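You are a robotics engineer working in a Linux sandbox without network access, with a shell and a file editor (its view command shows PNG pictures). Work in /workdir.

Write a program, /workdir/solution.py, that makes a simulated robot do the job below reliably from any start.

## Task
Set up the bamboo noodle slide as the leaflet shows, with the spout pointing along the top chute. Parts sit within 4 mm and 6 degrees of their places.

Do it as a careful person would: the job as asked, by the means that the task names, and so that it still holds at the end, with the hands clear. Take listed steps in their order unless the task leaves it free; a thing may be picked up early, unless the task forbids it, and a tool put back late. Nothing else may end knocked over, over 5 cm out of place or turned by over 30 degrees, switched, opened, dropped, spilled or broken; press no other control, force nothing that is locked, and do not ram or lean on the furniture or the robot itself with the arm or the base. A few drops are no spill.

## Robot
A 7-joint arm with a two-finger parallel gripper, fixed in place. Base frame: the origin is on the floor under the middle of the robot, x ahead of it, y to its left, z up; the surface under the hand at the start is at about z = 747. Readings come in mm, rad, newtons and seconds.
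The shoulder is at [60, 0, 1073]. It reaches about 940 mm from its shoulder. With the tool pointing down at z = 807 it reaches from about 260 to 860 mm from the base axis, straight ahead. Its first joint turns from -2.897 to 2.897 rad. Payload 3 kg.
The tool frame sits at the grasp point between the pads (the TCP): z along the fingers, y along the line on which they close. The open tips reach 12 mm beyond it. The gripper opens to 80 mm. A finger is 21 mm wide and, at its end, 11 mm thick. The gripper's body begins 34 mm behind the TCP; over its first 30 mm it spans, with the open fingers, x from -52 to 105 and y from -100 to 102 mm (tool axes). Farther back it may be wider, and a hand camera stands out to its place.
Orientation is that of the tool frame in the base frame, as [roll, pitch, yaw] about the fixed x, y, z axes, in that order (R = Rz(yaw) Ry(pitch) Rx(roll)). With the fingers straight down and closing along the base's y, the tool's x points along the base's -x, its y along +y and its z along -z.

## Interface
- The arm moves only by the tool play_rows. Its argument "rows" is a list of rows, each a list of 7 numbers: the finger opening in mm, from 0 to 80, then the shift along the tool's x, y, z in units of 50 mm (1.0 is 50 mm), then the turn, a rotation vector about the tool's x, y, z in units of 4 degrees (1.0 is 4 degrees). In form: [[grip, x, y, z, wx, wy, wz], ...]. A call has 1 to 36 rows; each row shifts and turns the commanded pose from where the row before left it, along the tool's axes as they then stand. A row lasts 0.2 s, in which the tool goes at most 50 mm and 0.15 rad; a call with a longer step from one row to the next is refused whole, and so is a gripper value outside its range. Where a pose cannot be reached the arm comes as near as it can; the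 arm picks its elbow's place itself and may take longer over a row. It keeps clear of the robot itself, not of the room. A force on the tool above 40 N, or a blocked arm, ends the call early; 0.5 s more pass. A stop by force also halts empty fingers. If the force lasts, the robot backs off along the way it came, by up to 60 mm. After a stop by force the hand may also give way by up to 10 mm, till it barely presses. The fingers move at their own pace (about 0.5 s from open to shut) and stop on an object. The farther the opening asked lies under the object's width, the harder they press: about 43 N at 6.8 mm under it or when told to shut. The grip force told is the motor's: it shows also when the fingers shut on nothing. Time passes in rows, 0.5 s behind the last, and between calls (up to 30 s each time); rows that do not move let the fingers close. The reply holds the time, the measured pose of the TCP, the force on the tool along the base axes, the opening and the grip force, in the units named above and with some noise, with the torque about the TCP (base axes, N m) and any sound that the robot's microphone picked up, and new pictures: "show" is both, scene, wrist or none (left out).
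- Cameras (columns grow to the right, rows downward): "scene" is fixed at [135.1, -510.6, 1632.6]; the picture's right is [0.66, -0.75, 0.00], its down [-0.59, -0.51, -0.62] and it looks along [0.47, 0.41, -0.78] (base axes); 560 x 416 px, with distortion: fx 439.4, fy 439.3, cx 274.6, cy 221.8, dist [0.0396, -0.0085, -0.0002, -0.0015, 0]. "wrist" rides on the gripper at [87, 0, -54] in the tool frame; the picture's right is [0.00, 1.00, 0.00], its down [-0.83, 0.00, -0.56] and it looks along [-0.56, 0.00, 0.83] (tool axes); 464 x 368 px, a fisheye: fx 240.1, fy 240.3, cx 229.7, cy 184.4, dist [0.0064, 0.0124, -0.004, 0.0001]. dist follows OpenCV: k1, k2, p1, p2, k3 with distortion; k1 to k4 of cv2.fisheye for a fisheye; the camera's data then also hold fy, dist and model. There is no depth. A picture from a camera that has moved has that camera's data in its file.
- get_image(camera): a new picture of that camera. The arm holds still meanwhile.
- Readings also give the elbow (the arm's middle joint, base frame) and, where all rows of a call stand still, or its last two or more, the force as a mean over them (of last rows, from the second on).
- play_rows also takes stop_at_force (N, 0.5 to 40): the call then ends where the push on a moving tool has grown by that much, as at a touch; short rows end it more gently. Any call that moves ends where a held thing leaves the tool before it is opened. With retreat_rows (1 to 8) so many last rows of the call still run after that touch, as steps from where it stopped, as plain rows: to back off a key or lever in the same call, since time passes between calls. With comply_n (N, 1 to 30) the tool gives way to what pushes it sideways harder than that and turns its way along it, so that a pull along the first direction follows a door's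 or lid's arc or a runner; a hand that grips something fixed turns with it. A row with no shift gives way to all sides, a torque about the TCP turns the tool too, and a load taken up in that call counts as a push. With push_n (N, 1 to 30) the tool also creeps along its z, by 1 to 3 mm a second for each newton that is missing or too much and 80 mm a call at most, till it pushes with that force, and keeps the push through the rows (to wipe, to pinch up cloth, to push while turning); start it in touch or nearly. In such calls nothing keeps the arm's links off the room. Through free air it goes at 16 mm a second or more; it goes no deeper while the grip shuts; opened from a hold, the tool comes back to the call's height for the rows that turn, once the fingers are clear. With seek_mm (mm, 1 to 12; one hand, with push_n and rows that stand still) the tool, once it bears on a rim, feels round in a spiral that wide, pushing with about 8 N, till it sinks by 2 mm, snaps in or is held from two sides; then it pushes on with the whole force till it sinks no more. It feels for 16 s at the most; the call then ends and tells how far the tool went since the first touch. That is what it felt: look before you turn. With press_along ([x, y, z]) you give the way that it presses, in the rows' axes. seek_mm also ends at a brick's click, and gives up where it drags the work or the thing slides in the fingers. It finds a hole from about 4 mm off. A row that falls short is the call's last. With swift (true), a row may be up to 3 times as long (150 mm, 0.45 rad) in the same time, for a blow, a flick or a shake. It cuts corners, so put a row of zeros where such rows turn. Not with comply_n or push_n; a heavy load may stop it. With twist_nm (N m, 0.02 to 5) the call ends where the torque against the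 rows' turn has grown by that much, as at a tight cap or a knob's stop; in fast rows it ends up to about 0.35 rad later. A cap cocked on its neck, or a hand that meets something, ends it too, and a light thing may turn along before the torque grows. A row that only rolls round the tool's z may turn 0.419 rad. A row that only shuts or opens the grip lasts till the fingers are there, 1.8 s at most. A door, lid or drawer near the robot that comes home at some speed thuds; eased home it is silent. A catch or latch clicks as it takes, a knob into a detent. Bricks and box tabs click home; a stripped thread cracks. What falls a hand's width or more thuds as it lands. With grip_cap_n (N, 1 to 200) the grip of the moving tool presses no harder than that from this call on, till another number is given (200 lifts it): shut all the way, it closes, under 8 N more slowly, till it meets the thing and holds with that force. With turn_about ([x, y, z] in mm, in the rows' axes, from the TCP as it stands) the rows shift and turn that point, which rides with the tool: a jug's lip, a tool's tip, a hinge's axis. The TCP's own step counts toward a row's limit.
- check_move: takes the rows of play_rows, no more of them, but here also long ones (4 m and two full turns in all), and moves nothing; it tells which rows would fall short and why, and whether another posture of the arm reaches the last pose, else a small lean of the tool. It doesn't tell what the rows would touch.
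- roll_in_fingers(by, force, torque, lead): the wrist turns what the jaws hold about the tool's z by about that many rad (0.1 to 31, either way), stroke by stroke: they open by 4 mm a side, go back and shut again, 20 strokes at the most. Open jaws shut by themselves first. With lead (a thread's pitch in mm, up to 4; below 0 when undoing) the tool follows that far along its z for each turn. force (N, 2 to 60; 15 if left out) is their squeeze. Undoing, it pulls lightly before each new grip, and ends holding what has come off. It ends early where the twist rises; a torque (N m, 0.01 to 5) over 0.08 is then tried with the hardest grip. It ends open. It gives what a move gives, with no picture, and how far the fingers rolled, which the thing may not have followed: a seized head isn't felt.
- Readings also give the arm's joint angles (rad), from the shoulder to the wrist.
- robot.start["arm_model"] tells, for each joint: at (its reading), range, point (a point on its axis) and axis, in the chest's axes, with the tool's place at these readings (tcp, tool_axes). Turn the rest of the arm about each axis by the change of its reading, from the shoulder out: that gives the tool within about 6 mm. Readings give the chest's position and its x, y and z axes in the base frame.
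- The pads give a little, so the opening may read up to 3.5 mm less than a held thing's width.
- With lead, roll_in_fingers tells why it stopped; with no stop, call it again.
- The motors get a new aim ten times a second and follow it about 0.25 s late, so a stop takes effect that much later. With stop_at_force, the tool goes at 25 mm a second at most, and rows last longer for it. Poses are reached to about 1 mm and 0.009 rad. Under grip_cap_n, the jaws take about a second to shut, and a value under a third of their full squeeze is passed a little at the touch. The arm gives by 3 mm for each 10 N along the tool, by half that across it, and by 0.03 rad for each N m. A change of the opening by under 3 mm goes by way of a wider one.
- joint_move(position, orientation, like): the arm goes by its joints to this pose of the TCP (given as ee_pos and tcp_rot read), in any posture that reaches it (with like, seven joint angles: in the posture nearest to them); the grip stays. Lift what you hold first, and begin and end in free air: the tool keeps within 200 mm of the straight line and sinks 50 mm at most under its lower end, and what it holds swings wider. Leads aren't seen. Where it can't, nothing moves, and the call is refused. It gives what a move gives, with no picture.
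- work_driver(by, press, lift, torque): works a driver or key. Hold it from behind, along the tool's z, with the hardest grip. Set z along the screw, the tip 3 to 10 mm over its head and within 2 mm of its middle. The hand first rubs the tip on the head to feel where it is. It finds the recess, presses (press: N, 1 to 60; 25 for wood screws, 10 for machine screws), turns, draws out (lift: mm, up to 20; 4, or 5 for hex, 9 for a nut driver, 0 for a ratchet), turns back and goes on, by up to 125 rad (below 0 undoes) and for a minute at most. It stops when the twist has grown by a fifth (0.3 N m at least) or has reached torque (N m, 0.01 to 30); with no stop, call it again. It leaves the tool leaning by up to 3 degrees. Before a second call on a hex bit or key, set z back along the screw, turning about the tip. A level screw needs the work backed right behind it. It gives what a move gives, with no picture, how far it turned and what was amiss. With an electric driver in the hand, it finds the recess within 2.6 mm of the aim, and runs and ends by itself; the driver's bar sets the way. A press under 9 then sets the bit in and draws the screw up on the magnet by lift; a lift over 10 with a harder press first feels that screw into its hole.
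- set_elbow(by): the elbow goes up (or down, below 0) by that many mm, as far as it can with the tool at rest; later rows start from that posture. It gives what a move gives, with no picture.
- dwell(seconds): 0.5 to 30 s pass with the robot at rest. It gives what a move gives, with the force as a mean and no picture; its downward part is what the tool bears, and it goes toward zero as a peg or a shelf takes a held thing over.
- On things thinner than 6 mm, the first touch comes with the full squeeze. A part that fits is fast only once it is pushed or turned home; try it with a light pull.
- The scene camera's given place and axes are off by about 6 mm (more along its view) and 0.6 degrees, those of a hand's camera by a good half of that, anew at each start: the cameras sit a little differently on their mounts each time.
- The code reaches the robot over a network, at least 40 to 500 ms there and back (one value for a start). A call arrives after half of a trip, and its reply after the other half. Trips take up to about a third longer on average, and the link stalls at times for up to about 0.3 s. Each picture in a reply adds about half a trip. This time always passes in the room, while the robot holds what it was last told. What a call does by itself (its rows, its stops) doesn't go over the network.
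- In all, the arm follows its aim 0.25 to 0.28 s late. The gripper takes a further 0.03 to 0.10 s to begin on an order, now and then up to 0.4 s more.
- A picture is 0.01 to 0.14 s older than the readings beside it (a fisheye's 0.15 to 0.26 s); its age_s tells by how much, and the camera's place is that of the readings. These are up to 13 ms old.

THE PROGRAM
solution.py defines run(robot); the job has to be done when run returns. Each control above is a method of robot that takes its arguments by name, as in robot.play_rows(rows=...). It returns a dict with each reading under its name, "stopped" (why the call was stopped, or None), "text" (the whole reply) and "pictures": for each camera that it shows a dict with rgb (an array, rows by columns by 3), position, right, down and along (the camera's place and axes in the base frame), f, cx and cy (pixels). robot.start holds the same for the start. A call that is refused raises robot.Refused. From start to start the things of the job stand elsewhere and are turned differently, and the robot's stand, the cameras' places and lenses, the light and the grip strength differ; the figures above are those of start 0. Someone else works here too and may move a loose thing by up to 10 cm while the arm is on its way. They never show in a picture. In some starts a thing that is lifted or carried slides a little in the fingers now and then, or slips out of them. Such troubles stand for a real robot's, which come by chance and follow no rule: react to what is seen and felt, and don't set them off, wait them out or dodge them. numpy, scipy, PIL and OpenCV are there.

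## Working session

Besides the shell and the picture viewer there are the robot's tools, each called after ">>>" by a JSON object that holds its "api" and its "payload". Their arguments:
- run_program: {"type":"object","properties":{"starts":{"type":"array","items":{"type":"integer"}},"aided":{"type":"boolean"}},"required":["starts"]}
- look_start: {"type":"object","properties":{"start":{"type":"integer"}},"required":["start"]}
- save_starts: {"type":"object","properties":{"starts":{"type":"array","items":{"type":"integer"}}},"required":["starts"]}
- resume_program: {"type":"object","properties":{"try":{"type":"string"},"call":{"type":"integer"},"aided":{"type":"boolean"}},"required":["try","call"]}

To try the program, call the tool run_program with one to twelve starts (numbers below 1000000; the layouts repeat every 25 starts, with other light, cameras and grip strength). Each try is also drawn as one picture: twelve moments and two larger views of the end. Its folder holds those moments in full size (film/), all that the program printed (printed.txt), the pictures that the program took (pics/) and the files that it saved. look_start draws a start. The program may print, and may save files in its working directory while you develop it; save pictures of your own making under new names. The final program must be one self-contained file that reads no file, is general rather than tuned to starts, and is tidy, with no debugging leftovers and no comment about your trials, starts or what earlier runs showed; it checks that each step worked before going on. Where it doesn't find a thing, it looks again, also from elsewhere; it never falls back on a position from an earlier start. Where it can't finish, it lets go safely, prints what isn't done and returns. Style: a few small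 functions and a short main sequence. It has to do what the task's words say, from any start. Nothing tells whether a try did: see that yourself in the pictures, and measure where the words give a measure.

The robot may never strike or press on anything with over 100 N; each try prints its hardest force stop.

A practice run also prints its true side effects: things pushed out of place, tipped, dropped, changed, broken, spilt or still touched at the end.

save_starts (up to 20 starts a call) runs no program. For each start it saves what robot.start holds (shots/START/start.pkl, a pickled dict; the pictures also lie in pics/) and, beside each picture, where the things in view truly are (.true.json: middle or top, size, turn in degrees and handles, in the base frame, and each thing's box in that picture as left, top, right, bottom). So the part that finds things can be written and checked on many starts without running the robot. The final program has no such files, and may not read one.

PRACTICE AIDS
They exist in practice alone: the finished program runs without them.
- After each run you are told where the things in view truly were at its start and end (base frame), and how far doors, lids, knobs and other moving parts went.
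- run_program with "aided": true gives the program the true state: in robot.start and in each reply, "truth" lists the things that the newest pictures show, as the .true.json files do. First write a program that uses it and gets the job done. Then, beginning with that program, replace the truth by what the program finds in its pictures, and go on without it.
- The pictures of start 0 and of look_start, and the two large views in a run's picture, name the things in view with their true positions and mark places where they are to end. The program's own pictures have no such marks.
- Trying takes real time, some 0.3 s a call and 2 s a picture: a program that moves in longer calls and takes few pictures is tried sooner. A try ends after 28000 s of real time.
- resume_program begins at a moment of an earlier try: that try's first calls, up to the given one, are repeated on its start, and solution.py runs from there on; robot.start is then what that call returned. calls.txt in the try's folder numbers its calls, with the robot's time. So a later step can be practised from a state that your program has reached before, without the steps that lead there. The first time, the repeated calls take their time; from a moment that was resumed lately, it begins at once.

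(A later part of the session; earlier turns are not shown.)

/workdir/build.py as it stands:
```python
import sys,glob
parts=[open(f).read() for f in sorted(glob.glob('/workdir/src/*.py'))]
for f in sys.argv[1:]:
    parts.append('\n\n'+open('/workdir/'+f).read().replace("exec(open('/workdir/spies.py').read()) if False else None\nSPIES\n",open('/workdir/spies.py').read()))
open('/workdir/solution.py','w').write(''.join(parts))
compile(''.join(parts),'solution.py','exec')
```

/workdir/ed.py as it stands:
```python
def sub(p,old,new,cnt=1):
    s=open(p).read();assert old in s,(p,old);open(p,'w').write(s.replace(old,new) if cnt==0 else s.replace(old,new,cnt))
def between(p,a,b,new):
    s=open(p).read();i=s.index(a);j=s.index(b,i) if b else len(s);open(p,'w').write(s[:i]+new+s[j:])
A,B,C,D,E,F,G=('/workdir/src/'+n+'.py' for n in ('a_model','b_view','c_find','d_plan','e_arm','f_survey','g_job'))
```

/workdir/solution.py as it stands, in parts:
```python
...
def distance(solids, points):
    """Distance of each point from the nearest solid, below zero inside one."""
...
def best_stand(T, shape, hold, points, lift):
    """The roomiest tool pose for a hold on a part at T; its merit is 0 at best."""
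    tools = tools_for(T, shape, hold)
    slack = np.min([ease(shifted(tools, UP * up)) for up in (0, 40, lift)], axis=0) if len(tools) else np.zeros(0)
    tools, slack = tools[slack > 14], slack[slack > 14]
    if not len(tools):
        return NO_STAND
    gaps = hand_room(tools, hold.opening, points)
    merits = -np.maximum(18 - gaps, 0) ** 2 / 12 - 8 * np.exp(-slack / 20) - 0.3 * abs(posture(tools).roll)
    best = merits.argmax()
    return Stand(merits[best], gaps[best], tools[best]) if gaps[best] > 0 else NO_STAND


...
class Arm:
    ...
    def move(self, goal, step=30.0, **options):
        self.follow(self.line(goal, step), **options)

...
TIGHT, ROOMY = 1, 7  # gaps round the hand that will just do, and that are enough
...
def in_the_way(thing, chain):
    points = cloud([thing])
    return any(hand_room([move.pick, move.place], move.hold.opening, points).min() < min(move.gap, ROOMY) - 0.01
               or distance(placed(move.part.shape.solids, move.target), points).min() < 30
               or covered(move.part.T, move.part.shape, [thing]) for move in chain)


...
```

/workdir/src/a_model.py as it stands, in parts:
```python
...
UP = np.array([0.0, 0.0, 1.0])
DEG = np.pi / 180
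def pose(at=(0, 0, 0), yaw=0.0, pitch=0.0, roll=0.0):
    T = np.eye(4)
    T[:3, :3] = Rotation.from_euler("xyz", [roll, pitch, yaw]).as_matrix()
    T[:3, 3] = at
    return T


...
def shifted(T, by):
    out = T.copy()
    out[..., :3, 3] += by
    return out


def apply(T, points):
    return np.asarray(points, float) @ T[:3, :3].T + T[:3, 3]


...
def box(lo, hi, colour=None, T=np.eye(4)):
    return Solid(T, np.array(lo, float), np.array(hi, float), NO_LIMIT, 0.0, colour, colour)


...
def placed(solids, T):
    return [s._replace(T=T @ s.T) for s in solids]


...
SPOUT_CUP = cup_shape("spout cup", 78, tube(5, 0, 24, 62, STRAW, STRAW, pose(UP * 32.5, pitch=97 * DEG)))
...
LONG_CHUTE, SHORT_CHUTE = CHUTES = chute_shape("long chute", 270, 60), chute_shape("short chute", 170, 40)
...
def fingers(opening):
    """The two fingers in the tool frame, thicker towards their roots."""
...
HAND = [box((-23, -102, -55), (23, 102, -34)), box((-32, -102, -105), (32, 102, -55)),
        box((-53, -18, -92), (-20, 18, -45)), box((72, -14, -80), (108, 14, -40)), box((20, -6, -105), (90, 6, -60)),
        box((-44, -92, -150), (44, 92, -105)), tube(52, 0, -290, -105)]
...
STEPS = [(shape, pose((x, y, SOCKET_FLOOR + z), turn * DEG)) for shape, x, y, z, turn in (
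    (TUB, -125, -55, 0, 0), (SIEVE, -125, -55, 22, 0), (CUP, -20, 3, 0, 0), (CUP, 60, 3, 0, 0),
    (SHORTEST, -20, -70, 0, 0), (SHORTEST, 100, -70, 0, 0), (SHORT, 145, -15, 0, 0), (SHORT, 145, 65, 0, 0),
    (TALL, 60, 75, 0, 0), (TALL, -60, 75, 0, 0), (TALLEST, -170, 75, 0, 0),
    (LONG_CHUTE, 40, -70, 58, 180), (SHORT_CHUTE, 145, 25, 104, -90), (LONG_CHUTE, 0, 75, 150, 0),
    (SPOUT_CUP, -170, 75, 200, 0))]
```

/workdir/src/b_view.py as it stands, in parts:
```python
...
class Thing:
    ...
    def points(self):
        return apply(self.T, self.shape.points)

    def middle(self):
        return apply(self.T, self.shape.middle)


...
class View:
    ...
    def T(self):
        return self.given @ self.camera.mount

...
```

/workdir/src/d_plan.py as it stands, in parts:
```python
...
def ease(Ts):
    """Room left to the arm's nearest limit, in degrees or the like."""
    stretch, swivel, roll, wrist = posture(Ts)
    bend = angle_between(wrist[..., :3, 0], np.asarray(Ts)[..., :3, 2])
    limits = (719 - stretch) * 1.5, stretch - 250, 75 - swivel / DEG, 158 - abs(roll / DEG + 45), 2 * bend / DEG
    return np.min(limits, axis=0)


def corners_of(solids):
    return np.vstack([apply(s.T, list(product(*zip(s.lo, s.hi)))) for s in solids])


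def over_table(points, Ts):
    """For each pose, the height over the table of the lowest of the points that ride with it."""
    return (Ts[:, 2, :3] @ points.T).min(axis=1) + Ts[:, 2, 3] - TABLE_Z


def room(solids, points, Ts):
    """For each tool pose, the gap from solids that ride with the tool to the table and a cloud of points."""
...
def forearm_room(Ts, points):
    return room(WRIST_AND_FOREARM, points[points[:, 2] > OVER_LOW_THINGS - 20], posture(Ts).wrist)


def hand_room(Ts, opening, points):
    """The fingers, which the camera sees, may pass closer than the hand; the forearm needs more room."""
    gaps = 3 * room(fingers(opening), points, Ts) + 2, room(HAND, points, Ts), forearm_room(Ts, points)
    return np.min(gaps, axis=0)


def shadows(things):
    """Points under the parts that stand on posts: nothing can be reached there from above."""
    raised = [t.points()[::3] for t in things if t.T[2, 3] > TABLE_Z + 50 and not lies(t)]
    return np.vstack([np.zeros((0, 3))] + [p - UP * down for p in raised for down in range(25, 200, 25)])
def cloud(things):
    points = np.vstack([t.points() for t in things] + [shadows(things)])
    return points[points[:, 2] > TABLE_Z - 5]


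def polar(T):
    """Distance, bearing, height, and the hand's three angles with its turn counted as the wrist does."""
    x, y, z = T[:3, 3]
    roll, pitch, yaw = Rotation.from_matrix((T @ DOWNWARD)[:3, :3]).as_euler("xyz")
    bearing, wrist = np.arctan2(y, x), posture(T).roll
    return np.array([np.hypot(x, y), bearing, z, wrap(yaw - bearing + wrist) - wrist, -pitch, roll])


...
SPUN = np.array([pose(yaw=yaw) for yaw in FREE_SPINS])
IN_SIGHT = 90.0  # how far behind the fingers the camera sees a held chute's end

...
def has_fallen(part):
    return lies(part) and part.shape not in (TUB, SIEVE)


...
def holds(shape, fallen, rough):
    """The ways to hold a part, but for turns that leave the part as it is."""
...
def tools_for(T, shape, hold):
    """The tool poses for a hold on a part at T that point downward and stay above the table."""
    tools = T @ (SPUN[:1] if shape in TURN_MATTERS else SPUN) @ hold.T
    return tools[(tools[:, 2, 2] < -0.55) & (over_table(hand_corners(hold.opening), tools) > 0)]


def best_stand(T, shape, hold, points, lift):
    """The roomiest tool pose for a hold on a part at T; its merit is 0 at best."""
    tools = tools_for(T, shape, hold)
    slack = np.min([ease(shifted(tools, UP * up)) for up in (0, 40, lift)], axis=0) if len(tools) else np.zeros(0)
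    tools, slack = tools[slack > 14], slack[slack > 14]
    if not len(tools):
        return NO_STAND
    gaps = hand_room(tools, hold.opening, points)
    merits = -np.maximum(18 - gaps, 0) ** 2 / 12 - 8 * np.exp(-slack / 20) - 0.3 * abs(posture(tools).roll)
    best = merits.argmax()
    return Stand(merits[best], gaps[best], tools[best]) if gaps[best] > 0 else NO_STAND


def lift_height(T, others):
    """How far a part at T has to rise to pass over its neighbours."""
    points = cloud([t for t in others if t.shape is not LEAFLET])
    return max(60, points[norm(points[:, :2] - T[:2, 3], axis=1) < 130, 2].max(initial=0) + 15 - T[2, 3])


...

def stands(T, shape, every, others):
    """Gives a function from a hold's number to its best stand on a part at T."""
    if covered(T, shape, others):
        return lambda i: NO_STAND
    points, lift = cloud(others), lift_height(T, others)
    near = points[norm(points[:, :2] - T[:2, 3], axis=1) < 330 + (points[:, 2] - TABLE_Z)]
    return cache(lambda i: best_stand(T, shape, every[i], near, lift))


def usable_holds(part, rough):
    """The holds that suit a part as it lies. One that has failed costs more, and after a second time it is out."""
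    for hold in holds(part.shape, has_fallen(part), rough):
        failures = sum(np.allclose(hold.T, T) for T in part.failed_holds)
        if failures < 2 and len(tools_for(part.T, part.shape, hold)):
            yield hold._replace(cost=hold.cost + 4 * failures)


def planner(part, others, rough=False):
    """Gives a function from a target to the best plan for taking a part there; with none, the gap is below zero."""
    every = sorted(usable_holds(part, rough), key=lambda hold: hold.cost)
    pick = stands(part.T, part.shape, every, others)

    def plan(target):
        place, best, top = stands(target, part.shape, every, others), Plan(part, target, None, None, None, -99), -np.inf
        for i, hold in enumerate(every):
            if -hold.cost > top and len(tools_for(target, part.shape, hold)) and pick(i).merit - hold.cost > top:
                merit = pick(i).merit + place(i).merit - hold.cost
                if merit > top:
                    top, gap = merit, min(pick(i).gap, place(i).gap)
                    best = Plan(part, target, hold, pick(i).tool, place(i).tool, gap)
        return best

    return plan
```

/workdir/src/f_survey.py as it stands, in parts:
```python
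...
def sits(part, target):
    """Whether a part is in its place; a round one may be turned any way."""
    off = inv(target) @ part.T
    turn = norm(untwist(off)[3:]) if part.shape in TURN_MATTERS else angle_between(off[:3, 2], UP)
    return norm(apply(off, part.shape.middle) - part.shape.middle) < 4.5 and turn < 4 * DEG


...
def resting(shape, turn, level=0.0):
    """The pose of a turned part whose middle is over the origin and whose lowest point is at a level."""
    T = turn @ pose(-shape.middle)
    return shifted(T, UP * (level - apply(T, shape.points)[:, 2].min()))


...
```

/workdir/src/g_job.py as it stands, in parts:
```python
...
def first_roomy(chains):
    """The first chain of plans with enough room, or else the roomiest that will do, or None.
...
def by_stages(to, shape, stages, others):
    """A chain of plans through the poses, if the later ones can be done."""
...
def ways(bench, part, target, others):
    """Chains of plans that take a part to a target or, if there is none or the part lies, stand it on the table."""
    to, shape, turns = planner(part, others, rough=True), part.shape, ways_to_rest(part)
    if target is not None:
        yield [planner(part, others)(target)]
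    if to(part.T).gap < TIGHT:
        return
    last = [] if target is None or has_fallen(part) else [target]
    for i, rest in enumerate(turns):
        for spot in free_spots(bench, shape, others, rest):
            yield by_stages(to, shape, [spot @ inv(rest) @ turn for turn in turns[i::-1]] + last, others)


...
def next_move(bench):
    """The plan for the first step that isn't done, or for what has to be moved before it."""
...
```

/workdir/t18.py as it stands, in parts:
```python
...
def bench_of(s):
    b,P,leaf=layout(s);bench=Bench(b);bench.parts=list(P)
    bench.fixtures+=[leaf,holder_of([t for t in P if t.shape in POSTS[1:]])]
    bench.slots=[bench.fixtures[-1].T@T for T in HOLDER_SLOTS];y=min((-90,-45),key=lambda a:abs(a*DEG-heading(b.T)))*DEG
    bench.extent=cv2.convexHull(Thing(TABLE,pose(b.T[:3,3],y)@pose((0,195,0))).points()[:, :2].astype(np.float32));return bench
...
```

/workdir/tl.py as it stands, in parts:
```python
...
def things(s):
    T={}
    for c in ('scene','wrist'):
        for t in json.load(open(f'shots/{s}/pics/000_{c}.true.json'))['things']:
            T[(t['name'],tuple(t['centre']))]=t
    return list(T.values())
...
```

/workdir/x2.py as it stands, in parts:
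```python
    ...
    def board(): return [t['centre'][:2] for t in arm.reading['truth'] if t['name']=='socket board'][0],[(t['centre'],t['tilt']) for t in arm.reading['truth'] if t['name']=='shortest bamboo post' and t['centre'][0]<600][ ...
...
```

```bash
cd /workdir && grep -n "def fingers" -A7 src/a_model.py; cat > t88.py <<'EOF'
from t18 import *
def built(layout,n):
    b=bench_of(layout);pool=list(b.parts)
    for shape,spot in STEPS[:n]:
        t=next(t for t in pool if t.shape is shape);pool.remove(t);t.T=b.board.T@spot
    return b,{t.shape:t for t in pool}
if sys.argv[1]=='257':
    b,P=built(7,13);ch=P[LONG_CHUTE];P[SPOUT_CUP].T=pose((-1,767,747),47*DEG)@pose((-19,0,0));ch.moves=4
    for dz,roll in ((0,90),(-1.5,90),(-2.5,90),(0,86),(0,94),(-2,94)):
        ch.T=pose((642,162,772+dz),164*DEG)@pose(roll=-roll*DEG)@pose(-LONG_CHUTE.middle)
        if 'levelled' in globals(): ch.T=levelled(ch)
        chain=first_roomy(ways(b,ch,b.board.T@STEPS[13][1],b.things(ch)))
        print(dz,roll,chain and [(round(float(m.gap),1),m.target[:3,3].round().tolist(),'upright' if m.target[2,2]>.9 else 'lying') for m in chain],flush=True)
else:
    b,P=built(5,12);P[LONG_CHUTE].T=pose((623,262,747),31*DEG);P[LONG_CHUTE].moves=1;P[SHORT_CHUTE].T=pose((557,278,747),-149*DEG);P[SHORT_CHUTE].moves=2
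    for n in range(6):
        if None not in b.placed(): print('done');break
        m=next_move(b);pts=apply(inv(m.pick),cloud(b.things(m.part)));o=m.hold.opening
        print(m.part.shape.name,m.target[:3,3].round(),'gap',round(m.gap,1),'opening',o,'other points between the fingers',int(((abs(pts[:,0])<10)&(abs(pts[:,1])<o/2)&(pts[:,2]>-30)&(pts[:,2]<12)).sum()),flush=True)
        m.part.T=m.target;m.part.moves+=1
EOF
export OMP_NUM_THREADS=1 OPENBLAS_NUM_THREADS=1; (timeout 50 python t88.py 257 > o1.txt 2>&1 &); timeout 50 python t88.py 255 > o2.txt 2>&1; sleep 8; cat o1.txt o2.txt
```

```text
292:def fingers(opening):
293-    """The two fingers in the tool frame, thicker towards their roots."""
294-    parts = []
295-    for side, (z0, z1, thick) in product((-1, 1), ((0, 12, 12), (-12, 0, 17), (-23, -12, 22), (-34, -23, 27))):
296-        y0, y1 = sorted((side * opening / 2, side * (opening / 2 + thick)))
297-        parts.append(box((-10.5, y0, z0), (10.5, y1, z1)))
298-    return parts
299-
0 90 [(7.4, [614.0, 136.0, 747.0], 'upright')]
-1.5 90 [(7.4, [614.0, 136.0, 747.0], 'upright')]
-2.5 90 [(6.8, [614.0, 136.0, 747.0], 'upright')]
0 86 [(7.4, [614.0, 136.0, 747.0], 'upright')]
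0 94 None
-2 94 None
short chute [375. 338. 859.] gap 16.1 opening 72 other points between the fingers 22
long chute [301. 472. 905.] gap 30.0 opening 72 other points between the fingers 0
spout cup [175. 585. 955.] gap 30.0 opening 70 other points between the fingers 0
done
```

```bash
cd /workdir && grep -h "FIND.*chute found.*tilt" runs/*/trace.txt | grep -o "\(long\|short\) chute found.*" | awk '{for(i=1;i<=NF;i++) if($i=="tilt"){split($(i+1),a,"/"); if(a[2]>60&&a[2]<120) print}}' | cut -c1-120 | tail -40; cat > t89.py <<'EOF'
from t18 import *
for roll in (88,90,92,94,96):
    T=pose((642,162,747),164*DEG)@resting(LONG_CHUTE,pose(roll=-roll*DEG));part=Thing(LONG_CHUTE,T)
    up=pose((614,136,747),148*DEG);out=[]
    for h in holds(LONG_CHUTE,True,True):
        if h.width==28 and len(tools_for(T,LONG_CHUTE,h)) and len(tools_for(up,LONG_CHUTE,h)):
            out.append((round(float(over_table(corners_of(HAND),(T@h.T)[None])[0]),1),round(float(over_table(corners_of(fingers(h.opening)),(T@h.T)[None])[0]),1),round(float(over_table(corners_of(HAND),(up@h.T)[None])[0]),1),round(float(over_table(corners_of(fingers(h.opening)),(up@h.T)[None])[0]),1)))
    print(roll,round(part.middle()[2],1),sorted(set(out)))
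EOF
timeout 40 python t89.py
```

```text
short chute found [-139   72   65] est-true [-2.7  0.2  0.1] tilt 77.4/78 yaw -0.3
short chute found [-380  -60   24] est-true [-0.6 -0.8 -0.6] tilt 90.1/90 yaw 0.1
long chute found [-86  92  48] est-true [ 1.1 -1.8  0.1] tilt 88.6/88 yaw -0.4
long chute found [415  52  25] est-true [-1.7 -1.8 -0.3] tilt 90.3/90 yaw 0.2
short chute found [-240  238   24] est-true [-1.3 -0.1 -0.6] tilt 90.1/90 yaw -0.1
short chute found [418  54  25] est-true [-1.7  0.5 -0. ] tilt 89.8/90 yaw -0.4
long chute found [-537   73   25] est-true [0.7 0.2 0.6] tilt 89.7/90 yaw 0.4
long chute found [-540   75   25] est-true [ 1.2 -0.2  0.2] tilt 89.7/90 yaw -0.7
short chute found [-378  171   26] est-true [-0.1 -1.1  0.5] tilt 90.7/90 yaw -0.1
long chute found [-17 -84  39] est-true [-1.6  0.6 -1.1] tilt 73.5/74 yaw -0.4
short chute found [416 -63  24] est-true [-1.4 -0.1 -1. ] tilt 90.6/90 yaw -0.7
88 773.0 [(13.7, 33.7, 7.4, 2.7)]
90 772.0 [(9.3, 33.1, 7.4, 2.7)]
92 772.4 [(6.3, 33.8, 7.4, 2.7)]
94 773.1 [(3.7, 34.9, 7.4, 2.7)]
96 774.0 [(1.3, 36.3, 7.4, 2.7)]
```

```bash
cd /workdir && cat > t90.py <<'EOF'
exec(open('t88.py').read().split("if sys.argv")[0])
b,P=built(7,13);ch=P[LONG_CHUTE];P[SPOUT_CUP].T=pose((-1,767,747),47*DEG)@pose((-19,0,0));ch.moves=4
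others=b.things(ch);pts=cloud(others);up=pose((614,136,747),148*DEG)
for dx,dyaw,roll in ((0,0,90),(3,0,90),(-3,0,90),(0,1.5,90),(0,-1.5,90),(0,0,91),(0,0,94)):
    ch.T=pose((642+dx,162+dx,772),(164+dyaw)*DEG)@pose(roll=-roll*DEG)@pose(-LONG_CHUTE.middle);out=[]
    for h in usable_holds(ch,True):
        if len(tools_for(up,LONG_CHUTE,h)):
            t=tools_for(ch.T,LONG_CHUTE,h);u=tools_for(up,LONG_CHUTE,h)
            f=lambda t,T:(round(float(min(ease(shifted(t,UP*z))[0] for z in (0,40,lift_height(T,others)))),1),round(float(hand_room(t,h.opening,pts)[0]),1))
            if f(t,ch.T)[0]>0: out.append((f(t,ch.T),f(u,up)))
    print(dx,dyaw,roll,'(ease,gap) at pick, at place',sorted(set(out)),flush=True)
EOF
timeout 40 python t90.py; grep -n "class Thing" -B2 -A12 src/a_model.py
```

```text
0 0 90 (ease,gap) at pick, at place [((14.7, 9.3), (39.2, 7.4))]
3 0 90 (ease,gap) at pick, at place [((14.9, 9.3), (39.2, 7.4))]
-3 0 90 (ease,gap) at pick, at place [((14.5, 9.3), (39.2, 7.4))]
0 1.5 90 (ease,gap) at pick, at place [((15.6, 9.3), (39.2, 7.4))]
0 -1.5 90 (ease,gap) at pick, at place [((13.8, 9.3), (39.2, 7.4))]
0 0 91 (ease,gap) at pick, at place [((13.4, 7.6), (39.2, 7.4))]
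0 0 94 (ease,gap) at pick, at place [((9.6, 2.6), (39.2, 7.4))]
```

```bash
cd /workdir && python - <<'EOF'
from ed import *
sub(D,'''    """The fingers, which the camera sees, may pass closer than the hand; the forearm needs more room."""
    gaps = 3 * room(fingers(opening), points, Ts) + 2, room(HAND, points, Ts), forearm_room(Ts, points)
    return np.min(gaps, axis=0)
''','''    """The fingers, which the camera sees, may pass closer than the hand; the forearm needs more room.

    There is no room at all where the closing fingers would catch one of the points.
    """
    gaps = 3 * room(fingers(opening), points, Ts) + 2, room(HAND, points, Ts), forearm_room(Ts, points)
    caught = room([box((-10, -opening / 2, -30), (10, opening / 2, 11))], points, Ts) < 0
    return np.where(caught, -1, np.min(gaps, axis=0))
''')
sub(D,"IN_SIGHT = 90.0","EASY, STRAINED = 14, 9  # the ease asked of a stand, and what will do to pick up a part that has fallen\nIN_SIGHT = 90.0")
sub(D,"def best_stand(T, shape, hold, points, lift):","def best_stand(T, shape, hold, points, lift, least=EASY):")
sub(D,"tools, slack = tools[slack > 14], slack[slack > 14]","tools, slack = tools[slack > least], slack[slack > least]")
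sub(D,"def stands(T, shape, every, others):","def stands(T, shape, every, others, least=EASY):")
sub(D,"best_stand(T, shape, every[i], near, lift))","best_stand(T, shape, every[i], near, lift, least))")
sub(D,"    pick = stands(part.T, part.shape, every, others)\n","    pick = stands(part.T, part.shape, every, others, STRAINED if has_fallen(part) and part.moves else EASY)\n")
sub(G,'''            yield by_stages(to, shape, [spot @ inv(rest) @ turn for turn in turns[i::-1]] + last, others)
''','''            if not sits(part, spot):
                yield by_stages(to, shape, [spot @ inv(rest) @ turn for turn in turns[i::-1]] + last, others)
''')
EOF
grep -n "moves" src/a_model.py src/b_view.py; sed -i 's/((0,90),(-1.5,90),(-2.5,90),(0,86),(0,94),(-2,94))/((0,90),(0,91),(0,92),(0,94),(-2,96))/' t88.py
export OMP_NUM_THREADS=1 OPENBLAS_NUM_THREADS=1; (timeout 50 python t88.py 257 > o1.txt 2>&1 &); timeout 50 python t88.py 255 > o2.txt 2>&1; sleep 3; cat o1.txt o2.txt
(timeout 170 python t18.py 12 14 16 18 20 22 24 0 2 4 6 8 10 > o1.txt 2>&1 &); timeout 170 python t18.py 13 15 17 19 21 23 1 3 5 7 9 11 > o2.txt 2>&1; cat o1.txt o2.txt
```

```text
src/b_view.py:9:    moves: int = 0
0 90 [(7.4, [614.0, 136.0, 747.0], 'upright')]
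0 91 [(7.4, [614.0, 136.0, 747.0], 'upright')]
0 92 [(5.9, [614.0, 136.0, 747.0], 'upright')]
0 94 [(2.6, [614.0, 136.0, 747.0], 'upright')]
-2 96 None
long chute [ 64. 746. 747.] gap 17.6 opening 72 other points between the fingers 0
short chute [375. 338. 859.] gap 30.0 opening 70 other points between the fingers 0
long chute [301. 472. 905.] gap 30.0 opening 72 other points between the fingers 0
spout cup [175. 585. 955.] gap 30.0 opening 70 other points between the fingers 0
done
12 9 s park tallest:30/-0 | shortest:11/33
14 16 s park tallest:30/-0 | park tall:30/-0
16 11 s shortest:8/-12 | park tallest:30/-0 | long chute:10/-0
18 14 s park tall:25/12 | park tallest:30/-0 | park long chute:9/-11/r25
20 9 s park tallest:30/12 | long chute:10/-0 | park long chute:30/-0/r-14
22 10 s park spout cup:30/-0 | park tallest:30/-0 | long chute:10/-0
24 13 s park tallest:30/12 | park tall:23/-0 | park short chute:19/-0 | long chute:9/-0
0 10 s shortest:8/-0 | park tallest:30/-0 | long chute:10/-0
2 14 s park tall:27/-0 | park tallest:30/-0 | long chute:7/24
4 14 s park tallest:30/-0
6 15 s park tallest:30/-0
8 9 s park tallest:30/-0 | shortest:10/-12
10 4 s park tall:25/12 | DEFEAT no way to move the shortest post
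13 25 s park tall:27/-0 | park shortest:6/-12 | park tallest:30/-0 | shortest:18/-33 | long chute:9/-12
15 7 s park tall:19/-24 | shortest:19/-33 | park tallest:30/12
17 11 s shortest:8/-40 | park tall:24/12 | park short:13/24
19 13 s park tall:25/12 | shortest:9/-40 | park tallest:30/-0 | long chute:10/-0
21 14 s park tallest:30/-0 | shortest:8/-12 | park shortest:8/-12
23 10 s park tallest:30/-0 | park long chute:19/-0/r-14
1 15 s park tallest:30/-0 | park tall:30/-0 | short chute:7/-0
3 11 s park tallest:30/-0 | park short chute:11/-11/r-25
5 10 s park tallest:30/-0 | long chute:10/-0
7 21 s park tallest:30/-0 | shortest:7/-33
9 16 s shortest:13/-33 | park tallest:30/12 | park tall:30/12 | park short:30/-0 | park short chute:13/12 | long chute:10/-0
11 11 s shortest:14/-33 | shortest:11/12 | park tallest:30/-0
```

```bash
cd /workdir && cat > t91.py <<'EOF'
from t18 import *
import dev
new=dev.hand_room
def old(Ts, opening, points):
    return np.min((3 * room(fingers(opening), points, Ts) + 2, room(HAND, points, Ts), forearm_room(Ts, points)),axis=0)
dev.hand_room=old if sys.argv[1]=='old' else new
b=bench_of(10);B=inv(b.board.T)
print([(t.shape.name,apply(B,t.T[:3,3]).round().tolist()) for t in b.parts if t.shape in POSTS])
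for n in range(9):
    try: m=next_move(b)
    except Defeat as e: print(e);break
    o=m.hold.opening;hits=[]
    for name,T in (('pick',m.pick),('place',m.place)):
        for t in b.things(m.part):
            p=apply(inv(T),t.points());k=(abs(p[:,0])<10)&(abs(p[:,1])<o/2)&(p[:,2]>-30)&(p[:,2]<11)
            if k.any(): hits.append((name,t.shape.name,p[k].round().tolist()[:3]))
    print(m.part.shape.name,apply(B,m.part.T[:3,3]).round(),apply(B,m.target[:3,3]).round(),round(float(m.gap),1),np.degrees(polar(m.pick)[3:5]).round(),hits,flush=True)
    m.part.T=m.target;m.part.moves+=1
EOF
export OMP_NUM_THREADS=1 OPENBLAS_NUM_THREADS=1; (timeout 60 python t91.py old > o1.txt 2>&1 &); timeout 60 python t91.py new > o2.txt 2>&1; sleep 6; cat o1.txt o2.txt
```

```text
[('shortest post', [-137.0, 266.0, 0.0]), ('shortest post', [106.0, 286.0, 0.0]), ('short post', [31.0, 181.0, 4.0]), ('short post', [199.0, 170.0, 4.0]), ('tall post', [-136.0, 190.0, 4.0]), ('tall post', [87.0, 178.0, 4.0]), ('tallest post', [-25.0, 184.0, 4.0])]
tub [524.  48.   0.] [-125.  -55.    8.] 30.0 [ 2. -0.] []
sieve [318.  73.   0.] [-125.  -55.   30.] 24.3 [10. -0.] []
dipping cup [386. 176.   0.] [-20.   3.   8.] 18.9 [ 4. -0.] []
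dipping cup [ 479. -128.    0.] [60.  3.  8.] 24.0 [-2. -0.] []
tall post [-136.  190.    4.] [400.  80.   0.] 25.0 [35. 12.] []
shortest post [-137.  266.    0.] [-20. -70.   8.] 16.9 [-28.  12.] []
tallest post [-25. 184.   4.] [280.  80.   0.] 30.0 [ 3. -0.] []
tall post [ 87. 178.   4.] [440. -40.   0.] 30.0 [ 2. -0.] []
shortest post [106. 286.   0.] [100. -70.   8.] 11.4 [122. -33.] [('pick', 'leaflet', [[5.0, -6.0, 5.0], [5.0, -5.0, 4.0]])]
[('shortest post', [-137.0, 266.0, 0.0]), ('shortest post', [106.0, 286.0, 0.0]), ('short post', [31.0, 181.0, 4.0]), ('short post', [199.0, 170.0, 4.0]), ('tall post', [-136.0, 190.0, 4.0]), ('tall post', [87.0, 178.0, 4.0]), ('tallest post', [-25.0, 184.0, 4.0])]
tub [524.  48.   0.] [-125.  -55.    8.] 30.0 [ 2. -0.] []
sieve [318.  73.   0.] [-125.  -55.   30.] 24.3 [10. -0.] []
dipping cup [386. 176.   0.] [-20.   3.   8.] 18.9 [ 4. -0.] []
dipping cup [ 479. -128.    0.] [60.  3.  8.] 24.0 [-2. -0.] []
tall post [-136.  190.    4.] [400.  80.   0.] 25.0 [35. 12.] []
shortest post [-137.  266.    0.] [-20. -70.   8.] 16.9 [-28.  12.] []
no way to move the shortest post
```

```bash
cd /workdir && python - <<'EOF'
from ed import *
sub(D,'''    """The fingers, which the camera sees, may pass closer than the hand; the forearm needs more room.

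    There is no room at all where the closing fingers would catch one of the points.
    """
    gaps = 3 * room(fingers(opening), points, Ts) + 2, room(HAND, points, Ts), forearm_room(Ts, points)
    caught = room([box((-10, -opening / 2, -30), (10, opening / 2, 11))], points, Ts) < 0
    return np.where(caught, -1, np.min(gaps, axis=0))
''','''    """The fingers, which the camera sees, may pass closer than the hand; the forearm needs more room."""
    gaps = 3 * room(fingers(opening), points, Ts) + 2, room(HAND, points, Ts), forearm_room(Ts, points)
    return np.min(gaps, axis=0)


def grip_room(Ts, shape, opening, points):
    """The hand's room at a grip: none where the fingers would catch a chute together with its neighbour."""
    caught = shape in CHUTES and room([box((-10, -opening / 2, -30), (10, opening / 2, 11))], points, Ts) < 0
    return np.where(caught, -1, hand_room(Ts, opening, points))
''')
sub(D,"    gaps = hand_room(tools, hold.opening, points)\n","    gaps = grip_room(tools, shape, hold.opening, points)\n")
sub(G,'''    return any(hand_room([move.pick, move.place], move.hold.opening, points).min() < min(move.gap, ROOMY) - 0.01
               or distance(''','''    return any(grip_room([move.pick, move.place], move.part.shape, move.hold.opening, points).min()
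               < min(move.gap, ROOMY) - 0.01
               or distance(''')
EOF
export OMP_NUM_THREADS=1 OPENBLAS_NUM_THREADS=1; (timeout 70 python t18.py 10 18 > o1.txt 2>&1 &); timeout 40 python t88.py 255; timeout 30 python t88.py 257;  timeout 30 python t18.py 22; sleep 3; cat o1.txt; python build.py; awk 'length>120' solution.py | wc -l; rm -rf src_046; cp -r src src_046; diff -r src_045 src | grep -c '^[<>]'
```

```text
long chute [ 64. 746. 747.] gap 17.6 opening 72 other points between the fingers 0
short chute [375. 338. 859.] gap 30.0 opening 70 other points between the fingers 0
long chute [301. 472. 905.] gap 30.0 opening 72 other points between the fingers 0
spout cup [175. 585. 955.] gap 30.0 opening 70 other points between the fingers 0
done
0 90 [(7.4, [614.0, 136.0, 747.0], 'upright')]
0 91 [(7.4, [614.0, 136.0, 747.0], 'upright')]
0 92 [(5.9, [614.0, 136.0, 747.0], 'upright')]
0 94 [(2.6, [614.0, 136.0, 747.0], 'upright')]
-2 96 None
22 11 s park spout cup:30/-0 | park tallest:30/-0 | long chute:10/-0
10 17 s park tall:25/12 | park tallest:30/-0 | park tall:30/-0 | shortest:11/-33 | park long chute:17/-0
0
25
```

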